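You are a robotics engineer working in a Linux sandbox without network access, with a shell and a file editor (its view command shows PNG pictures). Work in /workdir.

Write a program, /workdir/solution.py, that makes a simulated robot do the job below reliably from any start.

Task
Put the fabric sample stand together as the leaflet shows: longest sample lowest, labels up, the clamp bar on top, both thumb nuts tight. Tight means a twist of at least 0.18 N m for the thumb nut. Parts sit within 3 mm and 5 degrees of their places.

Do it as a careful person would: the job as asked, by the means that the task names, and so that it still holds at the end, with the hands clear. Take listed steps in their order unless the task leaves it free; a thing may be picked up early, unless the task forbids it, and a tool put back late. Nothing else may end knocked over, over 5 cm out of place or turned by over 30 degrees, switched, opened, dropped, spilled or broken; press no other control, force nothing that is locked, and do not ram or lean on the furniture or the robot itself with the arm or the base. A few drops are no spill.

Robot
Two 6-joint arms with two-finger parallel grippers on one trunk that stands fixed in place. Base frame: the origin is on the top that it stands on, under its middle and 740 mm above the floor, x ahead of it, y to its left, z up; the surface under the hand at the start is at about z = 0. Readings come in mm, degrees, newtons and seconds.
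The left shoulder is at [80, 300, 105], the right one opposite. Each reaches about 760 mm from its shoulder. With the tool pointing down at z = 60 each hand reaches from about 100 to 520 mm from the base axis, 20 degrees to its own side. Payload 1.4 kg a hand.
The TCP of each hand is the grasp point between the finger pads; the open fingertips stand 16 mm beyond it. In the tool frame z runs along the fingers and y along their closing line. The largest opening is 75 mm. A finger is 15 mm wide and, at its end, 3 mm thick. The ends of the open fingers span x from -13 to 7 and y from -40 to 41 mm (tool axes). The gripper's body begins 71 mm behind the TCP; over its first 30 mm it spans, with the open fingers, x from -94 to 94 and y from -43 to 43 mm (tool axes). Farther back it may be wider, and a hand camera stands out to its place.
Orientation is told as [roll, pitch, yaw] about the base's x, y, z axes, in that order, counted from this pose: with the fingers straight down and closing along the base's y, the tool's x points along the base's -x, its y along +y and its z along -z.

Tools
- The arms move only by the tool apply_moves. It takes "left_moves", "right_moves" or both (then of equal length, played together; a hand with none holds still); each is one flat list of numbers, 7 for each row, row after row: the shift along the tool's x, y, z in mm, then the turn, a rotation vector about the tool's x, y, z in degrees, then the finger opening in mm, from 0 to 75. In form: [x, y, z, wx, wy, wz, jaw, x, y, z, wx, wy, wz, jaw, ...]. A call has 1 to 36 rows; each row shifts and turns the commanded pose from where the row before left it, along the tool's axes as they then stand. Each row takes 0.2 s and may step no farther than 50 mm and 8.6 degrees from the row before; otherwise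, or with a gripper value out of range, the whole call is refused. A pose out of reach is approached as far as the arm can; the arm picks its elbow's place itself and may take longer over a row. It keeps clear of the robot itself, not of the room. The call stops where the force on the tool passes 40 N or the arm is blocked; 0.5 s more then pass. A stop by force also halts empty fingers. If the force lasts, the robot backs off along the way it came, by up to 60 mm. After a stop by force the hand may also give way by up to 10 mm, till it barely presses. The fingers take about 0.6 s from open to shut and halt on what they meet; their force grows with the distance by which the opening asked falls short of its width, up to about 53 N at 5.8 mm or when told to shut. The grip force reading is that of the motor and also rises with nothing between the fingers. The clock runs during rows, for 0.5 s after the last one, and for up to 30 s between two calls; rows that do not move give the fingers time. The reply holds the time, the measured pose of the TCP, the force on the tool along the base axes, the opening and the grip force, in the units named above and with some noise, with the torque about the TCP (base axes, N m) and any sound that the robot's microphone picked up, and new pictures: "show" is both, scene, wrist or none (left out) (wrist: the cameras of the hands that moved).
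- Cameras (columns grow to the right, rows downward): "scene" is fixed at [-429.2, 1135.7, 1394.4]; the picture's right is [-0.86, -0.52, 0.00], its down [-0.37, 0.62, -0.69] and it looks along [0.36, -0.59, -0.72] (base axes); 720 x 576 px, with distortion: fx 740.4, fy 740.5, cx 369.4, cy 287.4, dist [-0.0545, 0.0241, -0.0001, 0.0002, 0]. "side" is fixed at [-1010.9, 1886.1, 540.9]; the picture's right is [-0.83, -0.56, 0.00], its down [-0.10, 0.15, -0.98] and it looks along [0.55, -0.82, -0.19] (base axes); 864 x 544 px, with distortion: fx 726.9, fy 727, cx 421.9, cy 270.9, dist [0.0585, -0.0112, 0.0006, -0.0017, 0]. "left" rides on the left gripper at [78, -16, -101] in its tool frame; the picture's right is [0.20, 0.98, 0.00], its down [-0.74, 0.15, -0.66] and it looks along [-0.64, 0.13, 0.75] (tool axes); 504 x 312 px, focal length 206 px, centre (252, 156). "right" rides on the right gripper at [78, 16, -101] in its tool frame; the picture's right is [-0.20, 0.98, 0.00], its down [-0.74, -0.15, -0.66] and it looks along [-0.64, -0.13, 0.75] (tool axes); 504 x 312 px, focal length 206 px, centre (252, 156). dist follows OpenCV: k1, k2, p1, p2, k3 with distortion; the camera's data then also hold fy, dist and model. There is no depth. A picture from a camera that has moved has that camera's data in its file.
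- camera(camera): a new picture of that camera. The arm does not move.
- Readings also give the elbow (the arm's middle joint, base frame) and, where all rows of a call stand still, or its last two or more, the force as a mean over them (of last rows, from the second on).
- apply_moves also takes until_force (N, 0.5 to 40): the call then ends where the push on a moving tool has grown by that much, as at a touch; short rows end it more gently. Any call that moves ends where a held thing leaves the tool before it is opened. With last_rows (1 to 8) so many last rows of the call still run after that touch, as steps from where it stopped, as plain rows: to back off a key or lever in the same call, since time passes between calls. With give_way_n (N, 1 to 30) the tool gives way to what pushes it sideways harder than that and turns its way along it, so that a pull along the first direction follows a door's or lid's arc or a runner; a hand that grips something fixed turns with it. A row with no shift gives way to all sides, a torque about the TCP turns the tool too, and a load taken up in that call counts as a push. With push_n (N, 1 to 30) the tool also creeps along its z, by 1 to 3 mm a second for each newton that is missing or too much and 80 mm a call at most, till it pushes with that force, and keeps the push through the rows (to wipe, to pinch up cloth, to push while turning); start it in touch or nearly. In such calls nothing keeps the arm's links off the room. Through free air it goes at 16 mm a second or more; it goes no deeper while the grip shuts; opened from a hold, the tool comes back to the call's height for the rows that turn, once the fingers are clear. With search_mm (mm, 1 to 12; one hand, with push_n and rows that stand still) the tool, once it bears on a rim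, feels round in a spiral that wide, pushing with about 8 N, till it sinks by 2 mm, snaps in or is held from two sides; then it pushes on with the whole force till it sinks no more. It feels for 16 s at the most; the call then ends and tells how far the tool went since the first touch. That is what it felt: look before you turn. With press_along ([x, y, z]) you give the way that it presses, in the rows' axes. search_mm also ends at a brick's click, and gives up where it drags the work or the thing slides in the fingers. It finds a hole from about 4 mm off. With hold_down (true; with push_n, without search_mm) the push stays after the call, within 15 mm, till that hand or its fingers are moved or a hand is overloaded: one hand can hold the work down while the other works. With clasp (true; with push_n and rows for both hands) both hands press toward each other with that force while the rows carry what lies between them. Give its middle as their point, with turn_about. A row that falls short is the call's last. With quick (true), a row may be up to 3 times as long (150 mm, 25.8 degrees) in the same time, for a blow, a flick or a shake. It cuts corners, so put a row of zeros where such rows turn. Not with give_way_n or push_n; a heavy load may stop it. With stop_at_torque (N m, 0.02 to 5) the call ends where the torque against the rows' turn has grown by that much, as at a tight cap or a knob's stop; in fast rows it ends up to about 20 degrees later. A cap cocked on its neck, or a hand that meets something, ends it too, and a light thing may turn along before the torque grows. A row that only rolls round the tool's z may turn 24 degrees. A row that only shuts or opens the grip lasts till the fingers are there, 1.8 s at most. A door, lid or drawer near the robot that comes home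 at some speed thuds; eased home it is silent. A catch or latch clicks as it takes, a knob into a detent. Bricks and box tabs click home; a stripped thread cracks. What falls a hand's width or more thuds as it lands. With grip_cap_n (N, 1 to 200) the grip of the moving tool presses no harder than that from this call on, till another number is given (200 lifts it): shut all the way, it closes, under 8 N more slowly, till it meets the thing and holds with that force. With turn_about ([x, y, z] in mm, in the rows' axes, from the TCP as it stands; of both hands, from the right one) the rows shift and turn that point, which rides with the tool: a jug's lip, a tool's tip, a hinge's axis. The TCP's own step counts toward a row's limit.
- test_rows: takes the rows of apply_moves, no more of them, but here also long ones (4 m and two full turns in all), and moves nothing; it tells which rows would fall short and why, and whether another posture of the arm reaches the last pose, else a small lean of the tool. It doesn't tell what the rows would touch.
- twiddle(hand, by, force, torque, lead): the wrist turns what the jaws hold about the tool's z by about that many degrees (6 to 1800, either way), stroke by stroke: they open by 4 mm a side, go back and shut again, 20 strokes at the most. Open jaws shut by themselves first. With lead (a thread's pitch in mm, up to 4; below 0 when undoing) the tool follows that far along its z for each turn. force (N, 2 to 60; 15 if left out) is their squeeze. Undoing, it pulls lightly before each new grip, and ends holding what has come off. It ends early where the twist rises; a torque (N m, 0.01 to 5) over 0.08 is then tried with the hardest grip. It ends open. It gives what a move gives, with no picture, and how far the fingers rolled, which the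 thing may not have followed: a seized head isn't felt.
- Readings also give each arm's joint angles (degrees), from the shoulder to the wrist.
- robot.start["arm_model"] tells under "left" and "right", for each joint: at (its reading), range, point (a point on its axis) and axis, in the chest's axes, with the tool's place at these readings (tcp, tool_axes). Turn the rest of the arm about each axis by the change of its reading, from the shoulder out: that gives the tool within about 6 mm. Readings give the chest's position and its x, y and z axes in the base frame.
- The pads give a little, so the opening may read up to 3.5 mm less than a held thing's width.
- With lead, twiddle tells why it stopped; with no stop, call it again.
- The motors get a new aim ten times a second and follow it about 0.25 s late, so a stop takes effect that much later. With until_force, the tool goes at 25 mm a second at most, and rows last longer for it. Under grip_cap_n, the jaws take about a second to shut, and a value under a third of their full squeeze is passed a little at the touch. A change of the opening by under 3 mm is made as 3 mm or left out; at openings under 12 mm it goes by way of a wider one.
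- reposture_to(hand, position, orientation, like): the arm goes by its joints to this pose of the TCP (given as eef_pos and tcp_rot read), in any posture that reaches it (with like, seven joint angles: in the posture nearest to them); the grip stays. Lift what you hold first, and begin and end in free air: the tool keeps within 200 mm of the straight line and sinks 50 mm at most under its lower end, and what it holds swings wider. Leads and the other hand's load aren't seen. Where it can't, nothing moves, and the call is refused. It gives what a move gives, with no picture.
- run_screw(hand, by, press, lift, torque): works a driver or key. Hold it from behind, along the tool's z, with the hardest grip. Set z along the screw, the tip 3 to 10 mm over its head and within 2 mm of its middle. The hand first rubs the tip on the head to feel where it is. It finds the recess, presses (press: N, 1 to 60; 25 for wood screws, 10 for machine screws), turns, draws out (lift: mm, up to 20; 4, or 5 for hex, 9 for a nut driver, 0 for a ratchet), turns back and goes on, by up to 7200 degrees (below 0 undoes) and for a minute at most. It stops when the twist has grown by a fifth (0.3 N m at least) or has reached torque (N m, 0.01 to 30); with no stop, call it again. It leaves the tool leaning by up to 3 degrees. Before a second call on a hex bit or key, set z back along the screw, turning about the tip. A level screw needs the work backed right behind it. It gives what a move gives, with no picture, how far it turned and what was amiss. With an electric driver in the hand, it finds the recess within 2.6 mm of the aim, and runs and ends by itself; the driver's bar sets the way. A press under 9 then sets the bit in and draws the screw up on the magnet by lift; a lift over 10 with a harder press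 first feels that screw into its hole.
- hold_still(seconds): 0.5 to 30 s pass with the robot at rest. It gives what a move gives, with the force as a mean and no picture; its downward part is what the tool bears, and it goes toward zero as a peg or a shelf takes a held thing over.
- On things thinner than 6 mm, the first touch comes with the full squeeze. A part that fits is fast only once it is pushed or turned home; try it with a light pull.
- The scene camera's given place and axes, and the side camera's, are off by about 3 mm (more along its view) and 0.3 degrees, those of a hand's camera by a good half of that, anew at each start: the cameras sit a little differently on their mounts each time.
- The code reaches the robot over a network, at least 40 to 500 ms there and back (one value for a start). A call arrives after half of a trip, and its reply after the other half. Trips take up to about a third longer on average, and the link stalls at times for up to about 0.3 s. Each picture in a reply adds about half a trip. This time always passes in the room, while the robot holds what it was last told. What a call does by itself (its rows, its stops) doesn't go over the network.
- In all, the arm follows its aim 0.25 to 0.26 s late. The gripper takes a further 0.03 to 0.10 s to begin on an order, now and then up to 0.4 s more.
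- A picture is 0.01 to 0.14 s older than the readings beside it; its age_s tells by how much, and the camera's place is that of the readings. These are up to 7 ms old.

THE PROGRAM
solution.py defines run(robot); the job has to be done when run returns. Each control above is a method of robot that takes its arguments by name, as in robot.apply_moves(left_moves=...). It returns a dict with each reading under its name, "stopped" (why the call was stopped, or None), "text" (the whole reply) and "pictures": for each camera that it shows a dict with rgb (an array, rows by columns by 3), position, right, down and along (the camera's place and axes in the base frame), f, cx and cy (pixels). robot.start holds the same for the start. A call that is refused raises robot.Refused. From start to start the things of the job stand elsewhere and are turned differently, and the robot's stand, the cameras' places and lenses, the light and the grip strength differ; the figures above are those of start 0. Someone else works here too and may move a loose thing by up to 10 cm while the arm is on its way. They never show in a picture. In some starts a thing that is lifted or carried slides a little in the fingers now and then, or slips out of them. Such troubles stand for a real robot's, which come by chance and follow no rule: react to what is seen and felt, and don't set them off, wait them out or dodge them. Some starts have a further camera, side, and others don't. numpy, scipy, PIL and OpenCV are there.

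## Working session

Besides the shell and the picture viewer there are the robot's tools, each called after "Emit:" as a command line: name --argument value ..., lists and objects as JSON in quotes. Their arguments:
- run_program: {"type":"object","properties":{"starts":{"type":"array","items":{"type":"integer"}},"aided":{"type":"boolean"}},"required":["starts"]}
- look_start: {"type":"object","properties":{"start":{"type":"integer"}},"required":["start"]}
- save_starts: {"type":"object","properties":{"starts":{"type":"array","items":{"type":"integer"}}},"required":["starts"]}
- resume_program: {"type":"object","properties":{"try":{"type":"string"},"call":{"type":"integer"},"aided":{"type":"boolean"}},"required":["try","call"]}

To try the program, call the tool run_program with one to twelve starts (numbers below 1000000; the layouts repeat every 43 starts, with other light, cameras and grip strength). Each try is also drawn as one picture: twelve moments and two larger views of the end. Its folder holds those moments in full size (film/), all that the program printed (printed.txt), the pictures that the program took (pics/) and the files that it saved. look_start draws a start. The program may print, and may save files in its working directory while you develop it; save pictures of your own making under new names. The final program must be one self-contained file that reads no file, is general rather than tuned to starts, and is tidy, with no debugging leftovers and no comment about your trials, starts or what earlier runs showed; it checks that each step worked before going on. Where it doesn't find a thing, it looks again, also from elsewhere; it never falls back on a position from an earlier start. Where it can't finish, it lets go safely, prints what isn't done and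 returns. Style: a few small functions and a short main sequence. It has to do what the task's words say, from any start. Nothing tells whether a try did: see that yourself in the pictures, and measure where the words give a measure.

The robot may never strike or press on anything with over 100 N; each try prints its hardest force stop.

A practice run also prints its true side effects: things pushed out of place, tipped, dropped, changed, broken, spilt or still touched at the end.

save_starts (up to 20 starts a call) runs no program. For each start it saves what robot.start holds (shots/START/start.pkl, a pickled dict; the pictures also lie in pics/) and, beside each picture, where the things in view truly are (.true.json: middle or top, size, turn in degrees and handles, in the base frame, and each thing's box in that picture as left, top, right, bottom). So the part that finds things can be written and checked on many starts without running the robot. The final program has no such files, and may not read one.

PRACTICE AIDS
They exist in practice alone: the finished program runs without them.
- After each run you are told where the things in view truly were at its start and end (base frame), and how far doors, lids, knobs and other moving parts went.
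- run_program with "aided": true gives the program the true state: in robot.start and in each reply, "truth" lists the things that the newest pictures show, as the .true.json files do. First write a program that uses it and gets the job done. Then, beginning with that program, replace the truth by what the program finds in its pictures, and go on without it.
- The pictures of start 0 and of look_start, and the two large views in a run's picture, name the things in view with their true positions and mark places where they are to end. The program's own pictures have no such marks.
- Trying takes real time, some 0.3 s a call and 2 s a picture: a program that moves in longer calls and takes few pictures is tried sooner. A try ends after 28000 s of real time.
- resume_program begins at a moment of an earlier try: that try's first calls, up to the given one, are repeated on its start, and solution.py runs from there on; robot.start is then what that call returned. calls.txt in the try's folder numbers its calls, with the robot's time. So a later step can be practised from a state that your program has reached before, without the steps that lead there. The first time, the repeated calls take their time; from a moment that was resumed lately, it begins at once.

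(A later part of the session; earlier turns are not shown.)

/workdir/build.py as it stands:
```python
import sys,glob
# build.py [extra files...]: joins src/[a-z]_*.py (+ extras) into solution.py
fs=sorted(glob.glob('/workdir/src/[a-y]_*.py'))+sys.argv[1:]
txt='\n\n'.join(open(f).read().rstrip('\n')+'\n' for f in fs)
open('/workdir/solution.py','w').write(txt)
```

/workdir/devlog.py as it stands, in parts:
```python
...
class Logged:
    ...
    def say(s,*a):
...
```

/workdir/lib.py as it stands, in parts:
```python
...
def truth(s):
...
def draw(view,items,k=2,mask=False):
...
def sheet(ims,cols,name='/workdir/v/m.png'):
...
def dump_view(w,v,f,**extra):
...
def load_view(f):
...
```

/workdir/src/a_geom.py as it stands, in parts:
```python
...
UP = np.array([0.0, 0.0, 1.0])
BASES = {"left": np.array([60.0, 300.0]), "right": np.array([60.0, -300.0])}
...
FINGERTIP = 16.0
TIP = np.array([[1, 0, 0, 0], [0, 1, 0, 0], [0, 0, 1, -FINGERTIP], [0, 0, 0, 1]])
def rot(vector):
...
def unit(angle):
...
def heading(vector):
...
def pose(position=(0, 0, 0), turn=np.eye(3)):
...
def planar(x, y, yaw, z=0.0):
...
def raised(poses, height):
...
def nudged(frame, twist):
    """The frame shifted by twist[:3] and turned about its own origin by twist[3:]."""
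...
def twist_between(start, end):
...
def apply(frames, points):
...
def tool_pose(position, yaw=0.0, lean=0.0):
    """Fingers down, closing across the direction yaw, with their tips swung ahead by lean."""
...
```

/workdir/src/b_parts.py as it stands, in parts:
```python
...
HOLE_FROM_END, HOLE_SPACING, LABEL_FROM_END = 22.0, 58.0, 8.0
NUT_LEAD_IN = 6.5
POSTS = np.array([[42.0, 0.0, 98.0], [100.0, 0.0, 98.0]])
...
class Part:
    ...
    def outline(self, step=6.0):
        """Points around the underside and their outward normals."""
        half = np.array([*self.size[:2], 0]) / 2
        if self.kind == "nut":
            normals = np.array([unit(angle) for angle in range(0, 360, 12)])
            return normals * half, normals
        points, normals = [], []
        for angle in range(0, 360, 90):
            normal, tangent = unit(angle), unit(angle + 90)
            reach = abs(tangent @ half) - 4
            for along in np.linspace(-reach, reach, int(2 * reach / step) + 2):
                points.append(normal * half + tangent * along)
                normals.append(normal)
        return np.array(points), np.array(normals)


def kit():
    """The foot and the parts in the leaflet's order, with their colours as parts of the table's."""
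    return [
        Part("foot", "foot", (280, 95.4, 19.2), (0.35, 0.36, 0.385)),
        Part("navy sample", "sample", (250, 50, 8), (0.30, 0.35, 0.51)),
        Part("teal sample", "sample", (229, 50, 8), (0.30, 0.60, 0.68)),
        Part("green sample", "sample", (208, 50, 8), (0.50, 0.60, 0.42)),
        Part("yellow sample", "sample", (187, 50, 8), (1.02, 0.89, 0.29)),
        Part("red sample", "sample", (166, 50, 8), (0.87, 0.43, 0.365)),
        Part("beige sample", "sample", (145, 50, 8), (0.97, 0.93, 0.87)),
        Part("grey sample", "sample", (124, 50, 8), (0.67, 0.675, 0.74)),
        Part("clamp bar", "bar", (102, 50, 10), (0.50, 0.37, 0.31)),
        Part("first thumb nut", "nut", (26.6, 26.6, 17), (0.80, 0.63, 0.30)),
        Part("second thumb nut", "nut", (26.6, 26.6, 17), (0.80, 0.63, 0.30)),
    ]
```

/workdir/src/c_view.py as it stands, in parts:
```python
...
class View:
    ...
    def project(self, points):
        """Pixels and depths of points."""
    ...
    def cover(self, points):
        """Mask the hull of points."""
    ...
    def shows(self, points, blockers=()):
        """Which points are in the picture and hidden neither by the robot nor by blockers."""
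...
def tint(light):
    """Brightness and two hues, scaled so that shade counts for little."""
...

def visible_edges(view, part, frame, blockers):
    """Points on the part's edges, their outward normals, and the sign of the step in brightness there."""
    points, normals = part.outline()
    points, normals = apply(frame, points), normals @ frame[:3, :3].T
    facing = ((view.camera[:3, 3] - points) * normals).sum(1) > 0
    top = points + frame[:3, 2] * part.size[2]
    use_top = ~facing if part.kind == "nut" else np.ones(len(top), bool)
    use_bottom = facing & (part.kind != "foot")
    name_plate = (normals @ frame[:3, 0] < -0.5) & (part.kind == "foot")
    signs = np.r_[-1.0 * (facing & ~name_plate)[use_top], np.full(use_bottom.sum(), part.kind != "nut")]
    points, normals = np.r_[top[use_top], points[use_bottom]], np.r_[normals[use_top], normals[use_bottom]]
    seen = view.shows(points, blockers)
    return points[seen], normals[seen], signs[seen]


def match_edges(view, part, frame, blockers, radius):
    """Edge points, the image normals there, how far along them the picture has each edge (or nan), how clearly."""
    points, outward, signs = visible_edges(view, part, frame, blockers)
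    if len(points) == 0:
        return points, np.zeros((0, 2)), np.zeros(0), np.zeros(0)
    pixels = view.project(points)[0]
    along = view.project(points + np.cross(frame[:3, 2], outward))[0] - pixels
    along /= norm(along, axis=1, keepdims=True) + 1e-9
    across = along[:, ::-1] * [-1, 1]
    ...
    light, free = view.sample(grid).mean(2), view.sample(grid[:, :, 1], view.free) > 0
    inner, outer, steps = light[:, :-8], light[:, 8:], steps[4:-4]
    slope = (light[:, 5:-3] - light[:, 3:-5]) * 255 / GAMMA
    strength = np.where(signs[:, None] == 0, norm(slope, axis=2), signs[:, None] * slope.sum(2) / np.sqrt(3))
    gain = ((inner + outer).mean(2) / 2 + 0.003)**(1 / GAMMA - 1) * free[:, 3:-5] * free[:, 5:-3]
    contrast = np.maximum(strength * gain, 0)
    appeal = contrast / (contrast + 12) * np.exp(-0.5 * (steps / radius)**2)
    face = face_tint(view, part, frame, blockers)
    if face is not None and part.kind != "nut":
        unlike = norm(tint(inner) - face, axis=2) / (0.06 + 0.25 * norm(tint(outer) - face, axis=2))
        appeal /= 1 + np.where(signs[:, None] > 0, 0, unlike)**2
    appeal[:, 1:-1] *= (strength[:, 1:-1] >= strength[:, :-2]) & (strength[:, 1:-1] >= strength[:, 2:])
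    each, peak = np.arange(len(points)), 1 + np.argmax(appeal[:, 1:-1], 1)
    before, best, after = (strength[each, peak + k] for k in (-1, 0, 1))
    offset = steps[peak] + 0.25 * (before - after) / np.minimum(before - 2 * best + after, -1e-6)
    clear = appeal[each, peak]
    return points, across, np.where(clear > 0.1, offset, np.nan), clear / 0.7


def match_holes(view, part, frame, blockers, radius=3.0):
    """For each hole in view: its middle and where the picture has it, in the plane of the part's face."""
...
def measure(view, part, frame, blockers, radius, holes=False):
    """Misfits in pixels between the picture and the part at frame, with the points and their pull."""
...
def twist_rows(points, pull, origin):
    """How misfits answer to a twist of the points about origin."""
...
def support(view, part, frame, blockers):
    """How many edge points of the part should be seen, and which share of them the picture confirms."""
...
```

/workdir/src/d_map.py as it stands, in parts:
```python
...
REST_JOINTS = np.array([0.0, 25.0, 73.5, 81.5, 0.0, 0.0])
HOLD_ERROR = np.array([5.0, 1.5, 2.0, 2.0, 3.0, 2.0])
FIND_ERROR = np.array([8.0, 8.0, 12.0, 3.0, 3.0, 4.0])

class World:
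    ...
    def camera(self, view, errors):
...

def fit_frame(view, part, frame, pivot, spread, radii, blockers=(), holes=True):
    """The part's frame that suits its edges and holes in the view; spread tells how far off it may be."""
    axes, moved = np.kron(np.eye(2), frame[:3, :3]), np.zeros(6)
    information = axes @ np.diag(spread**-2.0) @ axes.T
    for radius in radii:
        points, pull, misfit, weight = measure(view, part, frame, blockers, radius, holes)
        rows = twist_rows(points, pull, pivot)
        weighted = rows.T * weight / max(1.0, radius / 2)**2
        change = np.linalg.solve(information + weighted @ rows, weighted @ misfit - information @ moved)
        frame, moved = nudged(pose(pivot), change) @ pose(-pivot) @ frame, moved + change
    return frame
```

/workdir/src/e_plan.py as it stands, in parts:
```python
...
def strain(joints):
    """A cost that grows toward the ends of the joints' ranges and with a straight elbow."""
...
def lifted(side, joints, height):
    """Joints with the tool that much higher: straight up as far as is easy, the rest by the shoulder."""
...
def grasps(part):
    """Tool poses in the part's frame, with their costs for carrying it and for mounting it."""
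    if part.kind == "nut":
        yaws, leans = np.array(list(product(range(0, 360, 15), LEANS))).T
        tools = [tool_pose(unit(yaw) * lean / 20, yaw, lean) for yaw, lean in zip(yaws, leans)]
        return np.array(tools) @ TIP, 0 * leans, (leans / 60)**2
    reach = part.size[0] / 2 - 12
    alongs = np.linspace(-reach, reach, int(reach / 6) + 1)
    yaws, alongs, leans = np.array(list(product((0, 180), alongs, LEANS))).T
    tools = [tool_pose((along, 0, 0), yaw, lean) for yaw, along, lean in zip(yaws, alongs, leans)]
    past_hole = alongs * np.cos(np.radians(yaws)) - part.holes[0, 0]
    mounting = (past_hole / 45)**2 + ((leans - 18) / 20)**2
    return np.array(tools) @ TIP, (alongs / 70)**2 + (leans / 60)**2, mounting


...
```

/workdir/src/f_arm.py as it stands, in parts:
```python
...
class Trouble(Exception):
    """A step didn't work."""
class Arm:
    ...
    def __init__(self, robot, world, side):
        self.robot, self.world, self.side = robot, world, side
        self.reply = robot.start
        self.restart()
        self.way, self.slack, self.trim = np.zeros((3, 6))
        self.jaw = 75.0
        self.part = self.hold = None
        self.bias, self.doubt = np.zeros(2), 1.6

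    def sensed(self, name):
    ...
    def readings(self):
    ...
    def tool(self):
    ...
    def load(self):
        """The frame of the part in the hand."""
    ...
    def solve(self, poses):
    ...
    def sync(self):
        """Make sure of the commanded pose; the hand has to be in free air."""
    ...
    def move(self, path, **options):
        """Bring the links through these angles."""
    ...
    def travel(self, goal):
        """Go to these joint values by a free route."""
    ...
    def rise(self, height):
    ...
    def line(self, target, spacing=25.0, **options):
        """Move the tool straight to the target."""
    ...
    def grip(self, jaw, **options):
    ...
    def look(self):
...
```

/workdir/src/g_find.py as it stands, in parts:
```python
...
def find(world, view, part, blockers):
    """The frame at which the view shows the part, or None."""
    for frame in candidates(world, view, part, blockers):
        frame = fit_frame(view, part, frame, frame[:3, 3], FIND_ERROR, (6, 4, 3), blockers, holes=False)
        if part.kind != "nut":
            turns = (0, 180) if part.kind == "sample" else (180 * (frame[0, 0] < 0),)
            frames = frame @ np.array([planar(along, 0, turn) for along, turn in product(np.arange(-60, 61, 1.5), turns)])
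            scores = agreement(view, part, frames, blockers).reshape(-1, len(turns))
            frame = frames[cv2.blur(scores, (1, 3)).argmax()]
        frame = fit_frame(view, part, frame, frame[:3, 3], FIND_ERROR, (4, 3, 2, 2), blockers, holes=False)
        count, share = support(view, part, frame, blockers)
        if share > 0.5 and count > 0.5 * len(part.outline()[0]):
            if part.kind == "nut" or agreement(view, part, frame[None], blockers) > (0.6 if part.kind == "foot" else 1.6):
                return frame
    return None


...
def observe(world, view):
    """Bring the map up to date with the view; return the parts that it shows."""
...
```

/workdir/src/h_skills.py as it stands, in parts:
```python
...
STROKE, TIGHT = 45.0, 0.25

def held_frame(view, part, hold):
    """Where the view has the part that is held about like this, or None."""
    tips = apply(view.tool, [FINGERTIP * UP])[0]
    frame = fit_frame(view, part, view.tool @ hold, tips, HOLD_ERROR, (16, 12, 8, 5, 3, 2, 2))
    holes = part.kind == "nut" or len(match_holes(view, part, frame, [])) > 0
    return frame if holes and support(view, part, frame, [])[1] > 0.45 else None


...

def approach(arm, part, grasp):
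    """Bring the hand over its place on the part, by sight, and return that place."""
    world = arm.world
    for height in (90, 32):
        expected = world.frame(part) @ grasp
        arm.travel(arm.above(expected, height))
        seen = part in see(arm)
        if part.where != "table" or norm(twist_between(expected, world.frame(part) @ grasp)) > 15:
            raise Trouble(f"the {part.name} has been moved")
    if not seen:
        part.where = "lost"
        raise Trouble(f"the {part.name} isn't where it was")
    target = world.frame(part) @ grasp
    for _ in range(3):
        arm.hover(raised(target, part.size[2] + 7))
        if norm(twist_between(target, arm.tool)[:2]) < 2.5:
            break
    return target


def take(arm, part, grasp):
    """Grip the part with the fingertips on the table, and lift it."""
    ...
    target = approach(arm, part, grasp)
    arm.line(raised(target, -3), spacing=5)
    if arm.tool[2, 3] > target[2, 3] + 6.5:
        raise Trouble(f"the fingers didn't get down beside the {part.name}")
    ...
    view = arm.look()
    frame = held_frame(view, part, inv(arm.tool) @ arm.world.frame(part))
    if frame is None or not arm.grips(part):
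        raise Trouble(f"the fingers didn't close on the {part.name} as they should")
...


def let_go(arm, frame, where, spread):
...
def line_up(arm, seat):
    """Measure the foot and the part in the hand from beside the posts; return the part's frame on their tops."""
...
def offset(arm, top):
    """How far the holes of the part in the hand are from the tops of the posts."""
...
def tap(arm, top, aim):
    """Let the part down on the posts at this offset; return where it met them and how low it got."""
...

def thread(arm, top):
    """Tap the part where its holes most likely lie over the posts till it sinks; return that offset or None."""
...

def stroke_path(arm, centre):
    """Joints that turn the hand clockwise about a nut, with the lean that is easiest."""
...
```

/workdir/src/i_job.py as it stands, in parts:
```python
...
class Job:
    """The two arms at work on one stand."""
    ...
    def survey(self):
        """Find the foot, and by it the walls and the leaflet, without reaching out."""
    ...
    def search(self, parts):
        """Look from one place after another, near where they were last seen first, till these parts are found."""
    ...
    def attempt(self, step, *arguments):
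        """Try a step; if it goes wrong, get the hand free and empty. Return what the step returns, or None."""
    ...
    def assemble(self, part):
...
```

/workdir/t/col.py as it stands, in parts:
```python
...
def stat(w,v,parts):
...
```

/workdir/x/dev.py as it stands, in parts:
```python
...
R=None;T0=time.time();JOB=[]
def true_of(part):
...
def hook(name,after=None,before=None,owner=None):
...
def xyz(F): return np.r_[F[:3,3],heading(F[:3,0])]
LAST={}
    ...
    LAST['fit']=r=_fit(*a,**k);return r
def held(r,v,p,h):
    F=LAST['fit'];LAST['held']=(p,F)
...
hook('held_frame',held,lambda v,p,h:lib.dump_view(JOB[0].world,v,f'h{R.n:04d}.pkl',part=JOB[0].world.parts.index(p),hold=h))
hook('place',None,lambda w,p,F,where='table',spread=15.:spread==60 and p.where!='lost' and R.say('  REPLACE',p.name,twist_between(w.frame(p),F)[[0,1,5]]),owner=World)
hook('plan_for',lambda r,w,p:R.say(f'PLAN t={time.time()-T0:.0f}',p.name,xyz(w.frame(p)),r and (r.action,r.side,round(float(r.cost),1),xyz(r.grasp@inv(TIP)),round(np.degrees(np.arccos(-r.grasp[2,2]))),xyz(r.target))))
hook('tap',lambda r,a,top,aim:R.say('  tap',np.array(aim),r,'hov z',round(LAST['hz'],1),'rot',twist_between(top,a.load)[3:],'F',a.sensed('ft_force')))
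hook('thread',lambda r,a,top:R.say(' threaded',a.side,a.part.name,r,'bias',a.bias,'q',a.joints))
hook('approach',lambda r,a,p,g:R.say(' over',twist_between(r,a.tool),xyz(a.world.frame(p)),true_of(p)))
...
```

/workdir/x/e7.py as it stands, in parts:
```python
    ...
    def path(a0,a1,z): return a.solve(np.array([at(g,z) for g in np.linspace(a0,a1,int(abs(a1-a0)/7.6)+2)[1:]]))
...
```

```bash
cd /workdir
python3 - <<'E'
def sub(f,a,b):
    s=open(f).read();assert s.count(a)==1,(f,a,s.count(a));open(f,'w').write(s.replace(a,b))
def between(f,a,b,new):
    s=open(f).read();i=s.index(a);j=s.index(b,i) if b else len(s);open(f,'w').write(s[:i]+new+s[j:])
c='src/c_view.py'
between(c,'def visible_edges','def match_edges','''def visible_edges(view, part, frame, blockers):
    """Points on the part's edges, their outward normals, and the sign of the step in brightness there."""
    points, normals = part.outline()
    points, normals = apply(frame, points), normals @ frame[:3, :3].T
    facing = ((view.camera[:3, 3] - points) * normals).sum(1) > 0
    top = points + frame[:3, 2] * part.size[2]
    shaded = facing & (part.kind != "nut") & (frame[2, 3] < 12)
    use_top = ~facing | (part.kind != "nut")
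    use_bottom = facing if part.kind == "nut" else shaded & (part.kind != "foot")
    name_plate = (normals @ frame[:3, 0] < -0.5) & (part.kind == "foot")
    signs = np.r_[-1.0 * (shaded & ~name_plate)[use_top], shaded[use_bottom]]
    points, normals = np.r_[top[use_top], points[use_bottom]], np.r_[normals[use_top], normals[use_bottom]]
    seen = view.shows(points, blockers)
    return points[seen], normals[seen], signs[seen]


''')
sub(c,'''    if face is not None and part.kind != "nut":
        unlike = norm(tint(inner) - face, axis=2) / (0.06 + 0.25 * norm(tint(outer) - face, axis=2))
        appeal /= 1 + np.where(signs[:, None] > 0, 0, unlike)**2
''','''    if face is not None:
        scale = [0, 0.5, 0.5] if part.kind == "nut" else 1
        inside, outside = (norm((tint(side) - face) * scale, axis=2) for side in (inner, outer))
        appeal /= 1 + np.where(signs[:, None] > 0, 0, inside / (0.06 + 0.25 * outside))**2
''')
d='src/d_map.py'
sub(d,'HOLD_ERROR = np.array([5.0, 1.5, 2.0, 2.0, 3.0, 2.0])\n','GRIP_ERROR = np.array([1.3, 0.8, 1.0, 0.7, 0.7, 1.5])\nSLIP_ERROR = np.array([4.0, 0.5, 2.0, 1.0, 4.0, 1.0])\n')
between(d,'def fit_frame',None,'''def fit_frame(view, part, frame, pivot, spread, radii, blockers=(), holes=True):
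    """The part's frame that suits its edges and holes in the view; spread tells how far off it may be about pivot."""
    axes, origin, moved = np.kron(np.eye(2), pivot[:3, :3]), pivot[:3, 3], np.zeros(6)
    information = axes @ np.diag(spread**-2.0) @ axes.T
    for radius in radii:
        points, pull, misfit, weight = measure(view, part, frame, blockers, radius, holes)
        rows = twist_rows(points, pull, origin)
        weighted = rows.T * weight / max(1.0, radius / 2)**2
        change = np.linalg.solve(information + weighted @ rows, weighted @ misfit - information @ moved)
        frame, moved = nudged(pose(origin), change) @ pose(-origin) @ frame, moved + change
    return frame
''')
g='src/g_find.py'
sub(g,'frame, frame[:3, 3], FIND_ERROR, (6, 4, 3)','frame, frame, FIND_ERROR, (6, 4, 3)')
sub(g,'frame, frame[:3, 3], FIND_ERROR, (4, 3, 2, 2)','frame, frame, FIND_ERROR, (4, 3, 2, 2)')
h='src/h_skills.py'
between(h,'def held_frame','def approach','''def fingertips(tool):
    """The level frame between the fingertips, with y along their closing line."""
    return pose(apply(tool, [FINGERTIP * UP])[0], rot((0, 0, heading(tool[:3, 1]) - 90)))


def borne_out(view, part, frame, slack):
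    """Whether the view has the edges of a part in the hand at frame, and its holes within slack."""
    holes = [norm(found - expected) for expected, found in match_holes(view, part, frame, [])]
    if part.kind == "nut":
        return support(view, part, frame, [])[1] > 0.7
    return bool(holes) and max(holes) < slack and support(view, part, frame, [])[1] > 0.45


def held_frame(view, part, expected, spread):
    """Where the view has the part that should be in the hand about there, or None."""
    frame = fit_frame(view, part, expected, fingertips(view.tool), spread, (16, 12, 8, 5, 3, 2, 2))
    return frame if borne_out(view, part, frame, 1.5) else None


def see(arm):
    """Look from the hand, check what it holds, and return the parts that show on the table."""
    view, part = arm.look(), arm.part
    if part:
        frame = view.tool @ arm.hold
        if not borne_out(view, part, frame, 0.7):
            frame = held_frame(view, part, frame, SLIP_ERROR)
        if frame is None:
            raise Trouble(f"the {part.name} doesn't show in the hand as it should")
        arm.hold = inv(view.tool) @ frame
        rim, normals = part.outline()
        view.cover(apply(frame, np.r_[rim + normals, rim + normals + UP * part.size[2]]))
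    return observe(arm.world, view)


''')
sub(h,'''    frame = held_frame(view, part, inv(arm.tool) @ arm.world.frame(part))
''','''    tips, lying = fingertips(view.tool), arm.world.frame(part)
    aside = tips[:3, 1] * (tips[:3, 1] @ (target - view.tool)[:3, 3])
    frame = held_frame(view, part, pose(-aside) @ lying, GRIP_ERROR)
''')
E
cat > t/hh.py <<'E'
import sys;sys.path.insert(0,'/workdir')
from lib import *
# replays the in-hand fits of old runs
ims=[]
for d in sorted(glob.glob('runs/026*')):
  L=pickle.load(open(d+'/log.pkl','rb'));hold=None
  for f in sorted(glob.glob(d+'/h*.pkl')):
    w,v,x=load_view(f);p=w.parts[x['part']];n=int(f[-8:-4]);F=v.tool@x['hold']
    T=[t for e in L[n-2:n+1] for t in e['reply'].get('truth',[]) if t['size'][1]==p.size[0] or p.kind=='nut' and 'nut' in t['name']]
    if p.where=='table':
        tips=fingertips(v.tool);F=w.frame(p)
        a=apply(inv(F),[tips[:3,3]])[0];F0=F
        F=pose(tips[:3,1]*(tips[:3,1]@(tips-F)[:3,3]))@F if p.kind=='nut' else F@pose((0,a[1],0))
        G=held_frame(v,p,F,GRIP_ERROR);tag='GRIP'
    else:
        F=v.tool@hold;G=held_frame(v,p,F,SLIP_ERROR);tag='  same' if borne_out(v,p,F,.7) else '  moved'
    H=[round(norm(a-b),1) for a,b in match_holes(v,p,F if p.where!='table' else G,[])]
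    e=min((np.array(t['centre'])-apply(F if 'same' in tag or G is None else G,[UP*p.size[2]/2])[0] for t in T),key=norm) if T else np.zeros(3)
    print(n,tag,p.name[:5],G is not None and (inv(tips:=fingertips(v.tool))[:3,:3]@twist_between(F,G)[:3]).round(1),H,np.round(support(v,p,F if p.where!='table' or G is None else G,[]),1),'err',e.round(1))
    if p.where=='table' or 'moved' in tag: hold=inv(v.tool)@(F if G is None else G)
E
python3 t/hh.py | sed 's/np.float64//g'
```

```text
30 GRIP navy  [ 0.7  0.5 -0.7] [(0.2), (0.3)] [42.  1.] err [-1.5 -1.4  0.7]
33   same navy  [ 0.8 -0.1 -0.4] [(0.2), (0.3)] [42.  1.] err [-1.9  0.3 -1.4]
53 GRIP teal  [ 0.3 -1.  -0.4] [(0.3), (0.6)] [42.  1.] err [ 0.1 -0.4  0.4]
56   same teal  [ 0.7 -0.  -0.1] [(0.5), (0.4)] [42.  1.] err [-0.5  0.  -0.6]
74 GRIP green [ 0.5 -0.8 -0.9] [(0.1), (0.3)] [38.  1.] err [ 1.  -1.   0.9]
77   moved green [-0.1  0.  -0.3] [(0.2), (0.9)] [38.  1.] err [-1.  -0.5 -0.1]
93 GRIP yello [-0.  -0.9 -1.2] [(0.2), (0.4)] [40.  1.] err [-0.4 -0.2  1.2]
96   moved yello [ 0.6 -0.1 -0.2] [(0.4), (1.2)] [40.  1.] err [-1.   0.7  0.1]
113 GRIP red s [ 0.1 -1.  -0.1] [(0.3), (0.3)] [50.  1.] err [ 0.6 -1.   0.1]
116   same red s [-0.1 -0.1  0.1] [(0.5), (0.3)] [47.  1.] err [-1.1 -0.5 -0.2]
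129   moved red s [-0.1 -0.1  0.3] [(0.5), (2.0)] [47.   0.8] err [0.5 0.1 0.5]
141 GRIP red s [-1.1 -1.1 -0.1] [(0.2), (0.3)] [46.  1.] err [0.9 1.  0.1]
144   same red s [ 0.1 -0.1  0.2] [(0.5), (0.2)] [45.  1.] err [ 0.7  0.8 -0.2]
164 GRIP beige [-0.2  0.3 -0.5] [(0.2), (0.2)] [49.   0.8] err [-0.3 -0.6  0.5]
167   moved beige [ 0.7 -0.2 -0.3] [(0.1), (0.9)] [40.   0.8] err [-0.3  2.3 -1. ]
186 GRIP grey  [ 2.9 -0.3 -0.2] [(0.1), (0.2)] [43.   0.7] err [-0.6  1.9  0.2]
189   moved grey  [ 1.   0.2 -2. ] [(1.9), (0.9)] [39.   0.6] err [2.1 1.5 1.2]
203 GRIP grey  [-0.3 -1.1  0.6] [(0.5), (0.0)] [36.   0.9] err [ 1.6  2.  -0.6]
206   moved grey  [ 1.1  0.4 -0.9] [(0.9), (0.1)] [36.   0.9] err [-0.4  0.7  0.8]
222 GRIP clamp [-0.5 -0.5 -0.7] [(0.2), (0.2)] [34.  1.] err [0.7 1.9 0.7]
225   moved clamp [ 1.3  0.7 -0.8] [(1.6), (0.3)] [28.  1.] err [-1.8 -0.2  1.2]
311 GRIP first False [] [15.   0.7] err [ 1.3 -1.2  0.5]
314   same first [ 0.4 -0.  -0.5] [] [15.   0.9] err [ 1.4  0.8 -0. ]
427   same first [ 0.6 -0.  -0. ] [] [15.   0.8] err [ 1.9 -1.7 -0.9]
547   moved first [ 1.  -0.   0.1] [] [15.   0.5] err [ 0.7 -2.7  0. ]
654   same first [ 0.4 -0.  -0. ] [] [15.  1.] err [-1.2 -0.5 -0.3]
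684 GRIP first False [] [15.   0.4] err [ 3.3 -0.4  0.5]
687   moved first [ 2.  -0.   0.2] [] [15.   0.5] err [ 0.9  0.9 -1. ]
791   same first [ 0.4 -0.  -0.1] [] [15.   0.8] err [ 1.9 -1.1 -1.3]
28 GRIP navy  [ 0.7 -0.2 -0.4] [(0.6), (1.4)] [49.  1.] err [1.7 0.5 0.4]
31   moved navy  [ 0.9 -0.  -0. ] [(1.0), (0.8)] [49.  1.] err [-0.7  0.4 -0.8]
48 GRIP teal  [-0.1 -0.5 -0.6] [(0.1), (0.2)] [41.  1.] err [ 0.7 -1.1  0.6]
51   same teal  [ 0.1 -0.1  0.1] [(0.1), (0.5)] [41.  1.] err [-0.4  1.3 -0.5]
69 GRIP green [-2.3  0.3 -1. ] [(0.3), (0.2)] [43.  1.] err [-0.  -1.3  1. ]
72   moved green [ 0.5  0.  -0. ] [(0.4), (0.9)] [43.  1.] err [ 0.  -0.6 -0.5]
88 GRIP yello [-0.6  0.1 -2. ] [(0.0), (0.2)] [44.  1.] err [3.1 0.6 2. ]
91   same yello [-0.  -0.1 -0.1] [(0.4), (0.0)] [44.  1.] err [ 2.2  0.3 -0.2]
107 GRIP red s [-1.5  0.2 -0.5] [(0.2), (0.3)] [37.  1.] err [ 0.5 -0.5  0.5]
110   same red s [-0.1  0.   0.2] [(0.3), (0.4)] [37.  1.] err [0.2 0.2 0.7]
129 GRIP beige [-0.4 -0.4 -1.3] [(0.2), (0.0)] [39.   0.9] err [ 1.2 -0.7  1.3]
132   same beige [ 0.1 -0.1 -0.1] [(0.3), (0.0)] [37.  1.] err [ 1.4 -1.7 -0.4]
146 GRIP beige [ 0.1  0.6 -0.5] [(0.3), (0.3)] [54.   0.8] err [ 1.2 -1.6  0.5]
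149   same beige [ 0.7  0.1 -0.7] [(0.3), (0.1)] [45.  1.] err [ 0.2 -0.7 -0.5]
263   moved beige [ 0.9  0.2 -0.8] [(0.5), (1.9)] [45.   0.4] err [ 0.1 -0.5  0.1]
364   moved beige [ 0.5  0.1 -0.5] [(0.9)] [46.   0.4] err [-0.2 -0.4 -0.1]
460 GRIP grey  [ 0.9 -0.1 -0.6] [(0.0), (0.2)] [31.   0.9] err [-0.4 -0.5  0.6]
463   same grey  [0.2 0.1 0.3] [(0.5), (0.3)] [32.  1.] err [0.9 1.2 1.3]
477 GRIP grey  [-0.5  0.5 -0.8] [(0.1), (0.2)] [44.   0.9] err [ 2.9 -1.9  0.8]
480   same grey  [ 3.8  0.3 -2.4] [(0.3), (0.1)] [36.   0.6] err [ 2.7  0.1 -2.8]
498 GRIP clamp [ 0.1  1.3 -1.1] [(0.1), (0.2)] [41.  1.] err [-0.9  0.2  1.1]
501   moved clamp [-0.5  0.2  0.6] [(0.4), (1.0)] [33.   0.7] err [-0.1  0.3  0.1]
511   same clamp [ 0.  -0.1 -0. ] [(0.2), (0.1)] [33.   0.7] err [-0.  -1.7  0.6]
523 GRIP clamp [-0.6  1.6 -1.8] [(0.3), (0.2)] [33.  1.] err [-0.2 -1.7  1.8]
526   same clamp [ 1.1  0.1 -0.7] [(0.2), (0.3)] [30.  1.] err [ 0.2 -0.3 -0.8]
543 GRIP first False [] [15.   0.3] err [-1.1 -1.5  0.5]
546   moved first [-0.5  0.2 -1.4] [] [15.   0.6] err [-0.6  1.3 -1.4]
668 GRIP secon [-0.   0.4 -0.5] [] [16.   0.8] err [-1.4 -3.   1. ]
671   moved secon [ 0.4  0.3 -0.3] [] [16.   0.6] err [-2.   0.7  1.6]
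```

```bash
cd /workdir && cat > t/h.py <<'E'
import sys;sys.path.insert(0,'/workdir')
from lib import *
# h.py files...: in-hand fits, zoomed
ims=[]
for f in sys.argv[1:]:
    w,v,x=load_view('runs/'+f+'.pkl');p=w.parts[x['part']]
    F=x['expected'] if 'expected' in x else v.tool@x['hold']
    F=fit_frame(v,p,F,fingertips(v.tool),GRIP_ERROR if p.where=='table' else SLIP_ERROR,(16, 12, 8, 5, 3, 2, 2))
    k=3 if p.kind!='nut' else 7;im=draw(v,[],k)
    P,ac,off,wt=match_edges(v,p,F,[],3)
    uv=v.project(P)[0]
    for u,a,o in zip(uv,ac,off):
        cv2.circle(im,tuple(np.int32((u*k+(k-1)/2)*16)),24,(0,255,0) if abs(o)<1.3 else (255,0,0),-1,cv2.LINE_AA,4)
        if np.isfinite(o): cv2.circle(im,tuple(np.int32(((u+a*o)*k+(k-1)/2)*16)),16,(0,0,255),-1,cv2.LINE_AA,4)
    for e,g in match_holes(v,p,F,[]):
        cv2.circle(im,tuple(np.int32((v.project(e)[0]*k+(k-1)/2)*16)),20,(0,255,0),-1,cv2.LINE_AA,4)
    c=np.int32(np.clip(v.project(apply(v.tool,[[0,0,16]]))[0][0],[80,120],[424,250])*k)
    ims.append(im[max(0,c[1]-360):c[1]+240,c[0]-240:c[0]+240] if k==3 else im[c[1]-200:c[1]+280,c[0]-240:c[0]+240])
sheet(ims,3)
E
python3 t/h.py 026_start177/h0480 026_start0/h0189 026_start0/h0225 026_start0/h0311 026_start0/h0684 026_start177/h0543
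```

```text
(no output)
```

View /workdir/v/m.png

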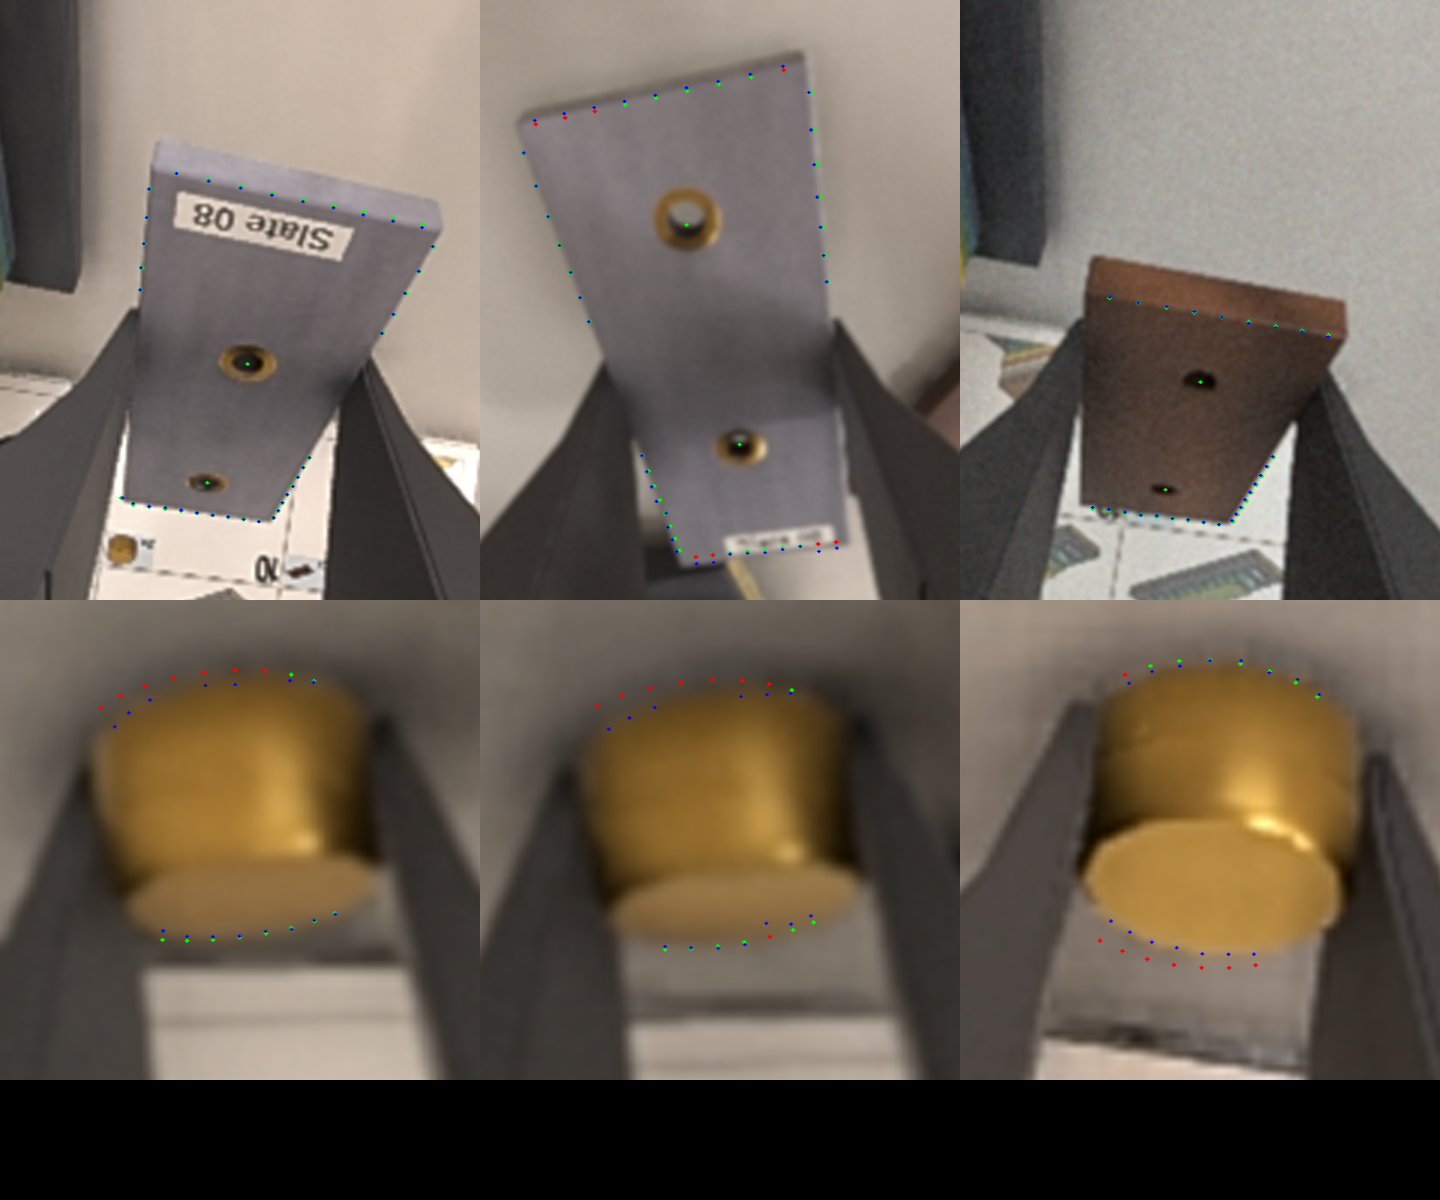

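```bash
cd /workdir && cat > t/nut.py <<'E'
import sys;sys.path.insert(0,'/workdir')
from lib import *
print([t['size'] for t in truth(0) if 'nut' in t['name']])
V=[]
for f in sorted(glob.glob('runs/026*/o*.pkl')):
    n=int(f[-8:-4])
    if (n<300 if 'start0' in f else n<535): continue
    w,v,x=load_view(f)
    for p in w.parts[-2:]:
        if p.where=='table' and v.name!='scene' and norm(w.frame(p)[:3,3]-v.camera[:3,3])<260 and v.shows(w.frame(p)[None,:3,3]).all(): V.append((f,v,p,w.frame(p),np.array([3,3,.1,.1,.1,.1])))
for f in sorted(glob.glob('runs/026*/h*.pkl')):
    w,v,x=load_view(f);p=w.parts[x['part']]
    if p.kind=='nut': V.append((f,v,p,v.tool@x['hold'],np.array([3,3,.1,.1,.1,.1])))
for f,v,p,F,sp in V:
    o=[]
    for size in ((26.6,17),(25,17),(24,17),(26.6,16),(25,16),(24,16),(26.6,15)):
        p.size=(size[0],size[0],size[1])
        G=fit_frame(v,p,F,F,sp,(8,6,4,4,3,3));off=match_edges(v,p,G,[],4)[2]
        o.append(np.nanmean(off))
    r=v.camera[:3,3]-F[:3,3]
    print(f[9:],'d',round(norm(r)),'el',round(np.degrees(np.arcsin(r[2]/norm(r)))),np.round(o,2),len(off))
E
python3 t/nut.py
```

```text
[[27.0, 27.0, 17.0], [27.0, 27.0, 17.0]]
start0/o0305.pkl d 196 el 47 [-1.13 -0.32  0.24 -0.77  0.09  0.64 -0.39] 30
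start0/o0307.pkl d 158 el 32 [-1.02 -0.42  0.14 -0.51  0.16  0.61 -0.01] 30
start0/o0660.pkl d 196 el 47 [-1.2  -0.3   0.27 -0.75  0.14  0.76 -0.37] 30
start0/o0662.pkl d 157 el 33 [-1.04 -0.26  0.22 -0.43  0.32  0.8   0.13] 30
start0/o0669.pkl d 196 el 48 [-1.2  -0.12  0.44 -0.68  0.29  0.85 -0.3 ] 30
start0/o0671.pkl d 157 el 34 [-0.89 -0.19  0.3  -0.35  0.41  0.82  0.19] 30
start0/o0678.pkl d 196 el 47 [-1.3  -0.28  0.34 -0.88  0.14  0.77 -0.36] 30
start0/o0680.pkl d 157 el 33 [-1.12 -0.27  0.19 -0.45  0.35  0.76  0.05] 30
start177/o0537.pkl d 205 el 56 [-0.95 -0.26  0.29 -0.68  0.2   0.72 -0.39] 30
start177/o0539.pkl d 163 el 45 [-1.09 -0.25  0.31 -0.68  0.19  0.76 -0.28] 30
start177/o0662.pkl d 211 el 59 [-0.77  0.04  0.58 -0.49  0.3   0.82 -0.26] 30
start177/o0664.pkl d 163 el 49 [-0.63  0.03  0.59 -0.2   0.46  1.    0.15] 30
start0/h0311.pkl d 143 el 24 [-1.18 -0.64 -0.44 -0.33  0.16  0.56  0.54] 16
start0/h0314.pkl d 142 el 26 [-1.08 -1.27 -0.97 -1.07 -0.62 -0.4  -0.36] 14
start0/h0427.pkl d 140 el 27 [-0.87 -0.32 -0.03  0.03  0.53  0.75  0.81] 15
start0/h0547.pkl d 141 el 27 [-0.72  0.17 -0.    0.32  0.52  0.72  0.74] 15
start0/h0654.pkl d 141 el 27 [-1.34 -0.64 -0.25 -0.33  0.27  0.53  0.51] 15
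start0/h0684.pkl d 142 el 24 [-1.51 -0.82 -0.59 -0.86 -0.53 -0.3  -1.05] 15
start0/h0687.pkl d 142 el 22 [0.14 0.44 0.69 0.56 0.65 0.86 0.85] 15
start0/h0791.pkl d 142 el 22 [0.41 0.48 0.48 0.35 0.91 0.89 0.95] 15
start177/h0543.pkl d 142 el 37 [-1.24 -0.65 -0.28 -0.71 -0.04  0.34 -0.12] 15
start177/h0546.pkl d 144 el 35 [-0.39  0.12  0.47  0.17  0.7   1.01  0.82] 15
start177/h0668.pkl d 145 el 42 [-0.69  0.05  0.47 -0.12  0.6   1.03  0.43] 16
start177/h0671.pkl d 145 el 41 [-0.44  0.23  0.65  0.13  0.76  1.14  0.63] 15
```

```bash
cd /workdir && cat > t/ed.py <<'E'
def sub(f,a,b):
    f=name(f);s=open(f).read();assert s.count(a)==1,(f,a,s.count(a));open(f,'w').write(s.replace(a,b))
def between(f,a,b,new):
    f=name(f);s=open(f).read();i=s.index(a);j=s.index(b,i) if b else len(s);open(f,'w').write(s[:i]+new+s[j:])
def name(f):
    import glob
    return f if '/' in f else glob.glob(f'/workdir/src/{f}_*.py')[0]
E
python3 - <<'E'
import sys;sys.path.insert(0,'t')
from ed import *
sub('b','return normals * half, normals','return normals * (half - NUT_CHAMFER), normals')
sub('b','NUT_LEAD_IN = 6.5','NUT_LEAD_IN, NUT_CHAMFER = 6.5, 1.0')
s=open(name('b')).read().replace('(26.6, 26.6, 17)','(26.6, 26.6, 16.6)');open(name('b'),'w').write(s)
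sub('e','0 * leans, (leans / 60)**2','0 * leans, ((leans - 12) / 25)**2')
sub('f','        self.bias, self.doubt = np.zeros(2), 1.6\n','')
between('h','def held_frame','def see','''def held_frame(view, part, expected, spread):
    """Where the view has the part that should be in the hand about there, or None."""
    tips = fingertips(view.tool)
    for radii in ((4, 3, 2, 2), (16, 12, 8, 5, 3, 2, 2)):
        frame = fit_frame(view, part, expected, tips, spread, radii)
        if borne_out(view, part, frame, 1.5):
            return frame
    return None


''')
sub('h','''    arm.line(raised(target, -3), spacing=5)
    if arm.tool[2, 3] > target[2, 3] + 6.5:''','''    arm.line(raised(target, 2 if part.kind == "nut" else -3), spacing=5)
    if arm.tool[2, 3] > target[2, 3] + part.size[2] * 0.4 + 3.3:''')
between('h','def thread','def stroke_path','''def thread(arm, top, doubt, taps):
    """Tap the part where its holes most likely lie over the posts till it sinks; return its frame at their tops."""
    steps = np.arange(-7, 7.1, 0.25)
    grid = np.stack(np.meshgrid(steps, steps), -1)
    chance = np.exp(-0.5 * (grid**2).sum(-1) / doubt**2)
    rim = tap(arm, top, 6 * arm.tool[:2, 1])[2]
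    for _ in range(taps):
        best = np.unravel_index(cv2.GaussianBlur(chance, (0, 0), 2).argmax(), chance.shape)
        *spot, height = tap(arm, top, grid[best])
        if height < rim - 3.5:
            return pose((*offset(arm, top)[:2], rim)) @ top
        chance *= 1 - 0.85 * np.exp(-(norm(grid - spot, axis=-1) / 0.9)**4)
        rim += (height - rim) / 4
    return None


def lower(arm, top, depth):
    """Let the part down the posts; where it catches below their threads, lift it a little and try beside."""
    for trial in range(8):
        beside = pose(min(trial, 1) * unit(137 * trial)) @ top @ inv(arm.hold)
        if trial:
            arm.line(raised(beside, -5))
        arm.line(raised(beside, -23), spacing=6)
        if offset(arm, top)[2] < -16:
            arm.line(raised(beside, -depth - 3), spacing=6)
            break
    if offset(arm, top)[2] > 5.5 - depth:
        raise Trouble(f"the {arm.part.name} sticks on the posts")


def mount(arm, seat):
    """Thread the part in the hand onto the posts and let it down to its seat."""
    world, part, depth = arm.world, arm.part, POSTS[0, 2] - seat[2, 3]
    for doubt, taps in ((1.3, 10), (2.2, 20), (3.5, 30)):
        top = line_up(arm, seat)
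        arm.line(raised(top, 20) @ inv(arm.hold))
        top = thread(arm, top, doubt, taps)
        if top is not None:
            break
        arm.rise(25)
    else:
        raise Trouble(f"the {part.name} didn't go onto the posts")
    if part.kind != "nut":
        lower(arm, top, depth)
    let_go(arm, world.frame(world.foot) @ seat, "stand", 1.0)
    arm.line(raised(arm.tool, depth + 15))


''')
d='/workdir/x/dev.py'
between(d,'def held(r,v,p,h):',"hook('place'",'''def held(r,v,p,h,sp):
    F=LAST['fit'];LAST['held']=(p,F)
    R.say('  held' if r is not None else '  HELD-BAD','d',(np.kron(np.eye(2),fingertips(v.tool)[:3,:3].T)@twist_between(h,F)),np.round(support(v,p,F,[]),2),'holes',len(match_holes(v,p,F,[])),'tip',apply(inv(F)@v.tool,[[0,0,16]])[0],'load',xyz(F),true_of(p))
    if r is None: cv2.imwrite(f'd{R.n:04d}.jpg',lib.draw(v,[LAST.pop('held')],2,True)[...,::-1])
hook('held_frame',held,lambda v,p,h,sp:lib.dump_view(JOB[0].world,v,f'h{R.n:04d}.pkl',part=JOB[0].world.parts.index(p),expected=h))
''')
sub(d,"lambda r,a,top:R.say(' threaded',a.side,a.part.name,r,'bias',a.bias,'q',a.joints)","lambda r,a,top,*k:R.say(' threaded',a.side,a.part.name,r if r is None else (r-top)[:3,3],'q',a.joints,'load',xyz(a.load),true_of(a.part))")
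E
cat > x/nuts.py <<'E'
def path_for(arm,centre,lean):
    ahead=heading(centre[:2]-BASES[arm.side])
    return arm.solve(np.array([planar(*centre[:2], ahead + angle, centre[2]) @ tool_pose((lean / 12, 0, 0), 0, lean) @ TIP for angle in np.linspace(STROKE, -STROKE, 13)]))
def probe(arm,nut):
    arm.jaw=44.
    arm.travel(lifted(arm.side, stroke_path(arm, arm.world.frame(nut)[:3, 3])[0], 35));see(arm)
    def yaw(): return [(t[0][2],t[1]) for t in true_of(nut) if t[0][2]>50]
    for k in range(23):
        centre = arm.world.frame(nut)[:3, 3] + 5 * UP
        path = stroke_path(arm, centre)
        arm.move(path[::-1] if k else path[:1]);arm.grip(0)
        arm.move(stroke_path(arm, centre - 3 * UP));R.say('STROKE',k,arm.sensed('moment')[2],yaw())
        arm.grip(44);nut.base-=.25
    centre = arm.world.frame(nut)[:3, 3] + 5 * UP
    leans=[l for l in (12,20,26,32) if np.isfinite(strain(path_for(arm,centre,l)).max())]
    for lean,dz in [(leans[-1],0)]*4+[(l,0) for l in leans[:-1]]+[(leans[0],4),(leans[0],-3)]:
        c=centre+dz*UP;arm.move(path_for(arm,c,lean)[::-1]);arm.grip(0);M=[arm.sensed('moment')[2]];z=apply(arm.tool,[[0,0,16]])[0]
        for j in path_for(arm,c-3*UP,lean)[2::2]:
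            try: arm.move([j])
            except Trouble: M.append('S');break
            M.append(arm.sensed('moment')[2])
        R.say('PROBE',arm.side,lean,dz,z,M,yaw());arm.grip(44)
        if 'S' in M: arm.sync()
    for tq in (.2,.3,.45):
        arm.move(stroke_path(arm,centre)[::-1]);arm.grip(0)
        try: arm.move(stroke_path(arm,centre-3*UP),stop_at_torque=tq)
        except Trouble: pass
        R.say('PROBE stop',tq,arm.reply['stopped'],arm.sensed('moment')[2],arm.readings[5].round(),yaw());arm.grip(44);arm.sync()
    arm.rise(30)
def main(robot):
    job=Job(robot);w=job.world;job.survey();job.search(w.parts[1:])
    for nut in w.parts[-2:]: job.assemble(nut)
    centre=w.frame(nut)[:3,3]
    job.attempt(probe,job.arm,nut)
E
python3 build.py x/dev.py x/nuts.py; export OMP_NUM_THREADS=1 OPENBLAS_NUM_THREADS=1; (python3 t/sv.py 0 > /tmp/a.txt & python3 t/sv.py 1 > /tmp/b.txt; wait); cat /tmp/a.txt /tmp/b.txt | grep "^  9"; python3 t/hh.py | sed 's/np.float64//g' | grep "first\|secon\|moved"
```

```text
  9 right   2    1    2    2    1 *  2    1 *  2    1    2    2  
  9 right   3    1    3    3    1 *  3    2 *  1    1    4    3  
  9 right   3 *  0 *  3    3    3 *  2    -    3    2    3    3  
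  9 left    2    2    2    2    2    2 *  4    3    2    2    2  
  9 left    4    2    3    2 *  3    3 *  3    2    3    2 *  3  
  9 left    1    1    1    1    1    1    3    1    1    0 *  1  
  9 left    1    2    2    2    3    3    0    2    0    3    3  
  9 left    3 *  2    2 *  3 *  3    3 *  3    5    2    3    2 *
  9 left    2    5    2    1 *  3    1    4    5    3    2    1  
  9 right   1 *  1 *  2    2    1 *  1    -    1    1 *  1    1  
  9 left    1    2    0    1    1    1    -    4    1    1    1  
77   moved green [-0.1  0.  -0.2] [(0.2), (0.9)] [38.  1.] err [-1.  -0.5 -0.1]
96   moved yello [ 0.5 -0.1 -0.2] [(0.4), (1.2)] [40.  1.] err [-1.   0.7  0.1]
129   moved red s [-0.1 -0.1  0.3] [(0.5), (2.0)] [47.   0.7] err [0.5 0.1 0.5]
167   moved beige [ 0.7 -0.2 -0.3] [(0.1), (0.9)] [40.   0.8] err [-0.4  2.3 -1. ]
189   moved grey  [ 1.6  0.1 -2.2] [(1.9), (2.0)] [39.   0.6] err [ 2.5  2.4 -0.1]
206   moved grey  [ 1.1  0.4 -1. ] [(0.9), (0.1)] [36.   0.9] err [-0.4  0.6  0.8]
225   moved clamp [ 1.3  0.7 -0.9] [(1.6), (0.3)] [28.  1.] err [-1.9 -0.2  1.2]
311 GRIP first [ 0.  -0.   0.1] [] [17.   0.9] err [ 1.2 -1.2  0.6]
314   same first [-0.5  0.   0. ] [] [17.  1.] err [1.4 0.8 0.1]
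427   same first [-0.6 -0.   0.6] [] [16.   0.9] err [ 1.8 -1.8 -0.8]
547   same first [-0.1 -0.   0.7] [] [16.   0.9] err [ 1.6 -1.8  0.3]
654   same first [ 0.2 -0.   0.7] [] [16.   0.9] err [-0.1  0.1 -0. ]
684 GRIP first False [] [16.   0.2] err [ 3.3 -0.4  0.7]
687   moved first [1.  0.  0.8] [] [16.   0.2] err [ 1.9  1.9 -1.4]
791   same first [ 0.5  0.  -0.2] [] [15.   0.7] err [ 2.9 -0.1 -1.7]
31   moved navy  [ 0.9 -0.  -0. ] [(1.0), (0.8)] [49.  1.] err [-0.7  0.3 -0.8]
72   moved green [ 0.5  0.  -0. ] [(0.4), (0.9)] [43.  1.] err [ 0.  -0.6 -0.5]
263   moved beige [ 0.8  0.2 -0.7] [(0.5), (1.9)] [45.   0.4] err [ 0.1 -0.5  0.1]
364   moved beige [ 0.5  0.1 -0.6] [(0.9)] [46.   0.4] err [-0.2 -0.4 -0.1]
501   moved clamp [-0.5  0.2  0.6] [(0.4), (1.0)] [33.   0.7] err [-0.2  0.3  0.1]
543 GRIP first [-1.1  0.6 -0.8] [] [17.  1.] err [-0.  -2.1  1.5]
546   same first [-0.1  0.2  0.1] [] [17.  1.] err [ 0.2  0.3 -1.7]
668 GRIP secon [-0.7  0.7  0.2] [] [17.   0.9] err [-0.7 -2.7  0.5]
671   same secon [-1.   0.2  0.9] [] [17.   0.9] err [-0.7 -0.1  0.8]
```

```bash
cd /workdir && python3 - <<'E'
import sys;sys.path.insert(0,'t')
from ed import *
between('h','def borne_out','def held_frame','''def borne_out(view, part, frame, slack):
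    """Whether the view has a part in the hand at frame: its holes, or a nut's rims, within slack."""
    if part.kind == "nut":
        return (np.abs(match_edges(view, part, frame, [], 3)[2]) < slack + 0.5).sum() > 8
    holes = [norm(found - expected) for expected, found in match_holes(view, part, frame, [])]
    return bool(holes) and max(holes) < slack and support(view, part, frame, [])[1] > 0.45


''')
E
python3 t/hh.py | sed 's/np.float64//g' | grep "first\|secon" | cut -c1-40 | tr '\n' ';'; python3 build.py x/dev.py x/nuts.py
```

```text
311 GRIP first [ 0.  -0.   0.1] [] [17. ;314   same first [-0.5  0.   0. ] [] [17;427   same first [-0.6 -0.   0.6] [] [16;547   same first [-0.1 -0.   0.7] [] [16;654   same first [ 0.2 -0.   0.7] [] [16;684 GRIP first [ 0.2 -0.1  0.3] [] [16. ;687   same first [0.8 0.  0.5] [] [16.  ;791   moved first [ 1.  -0.   0.3] [] [1;543 GRIP first [-1.1  0.6 -0.8] [] [17. ;546   same first [-0.1  0.2  0.1] [] [17;668 GRIP secon [-0.7  0.7  0.2] [] [17. ;671   same secon [-1.   0.2  0.9] [] [17;
```

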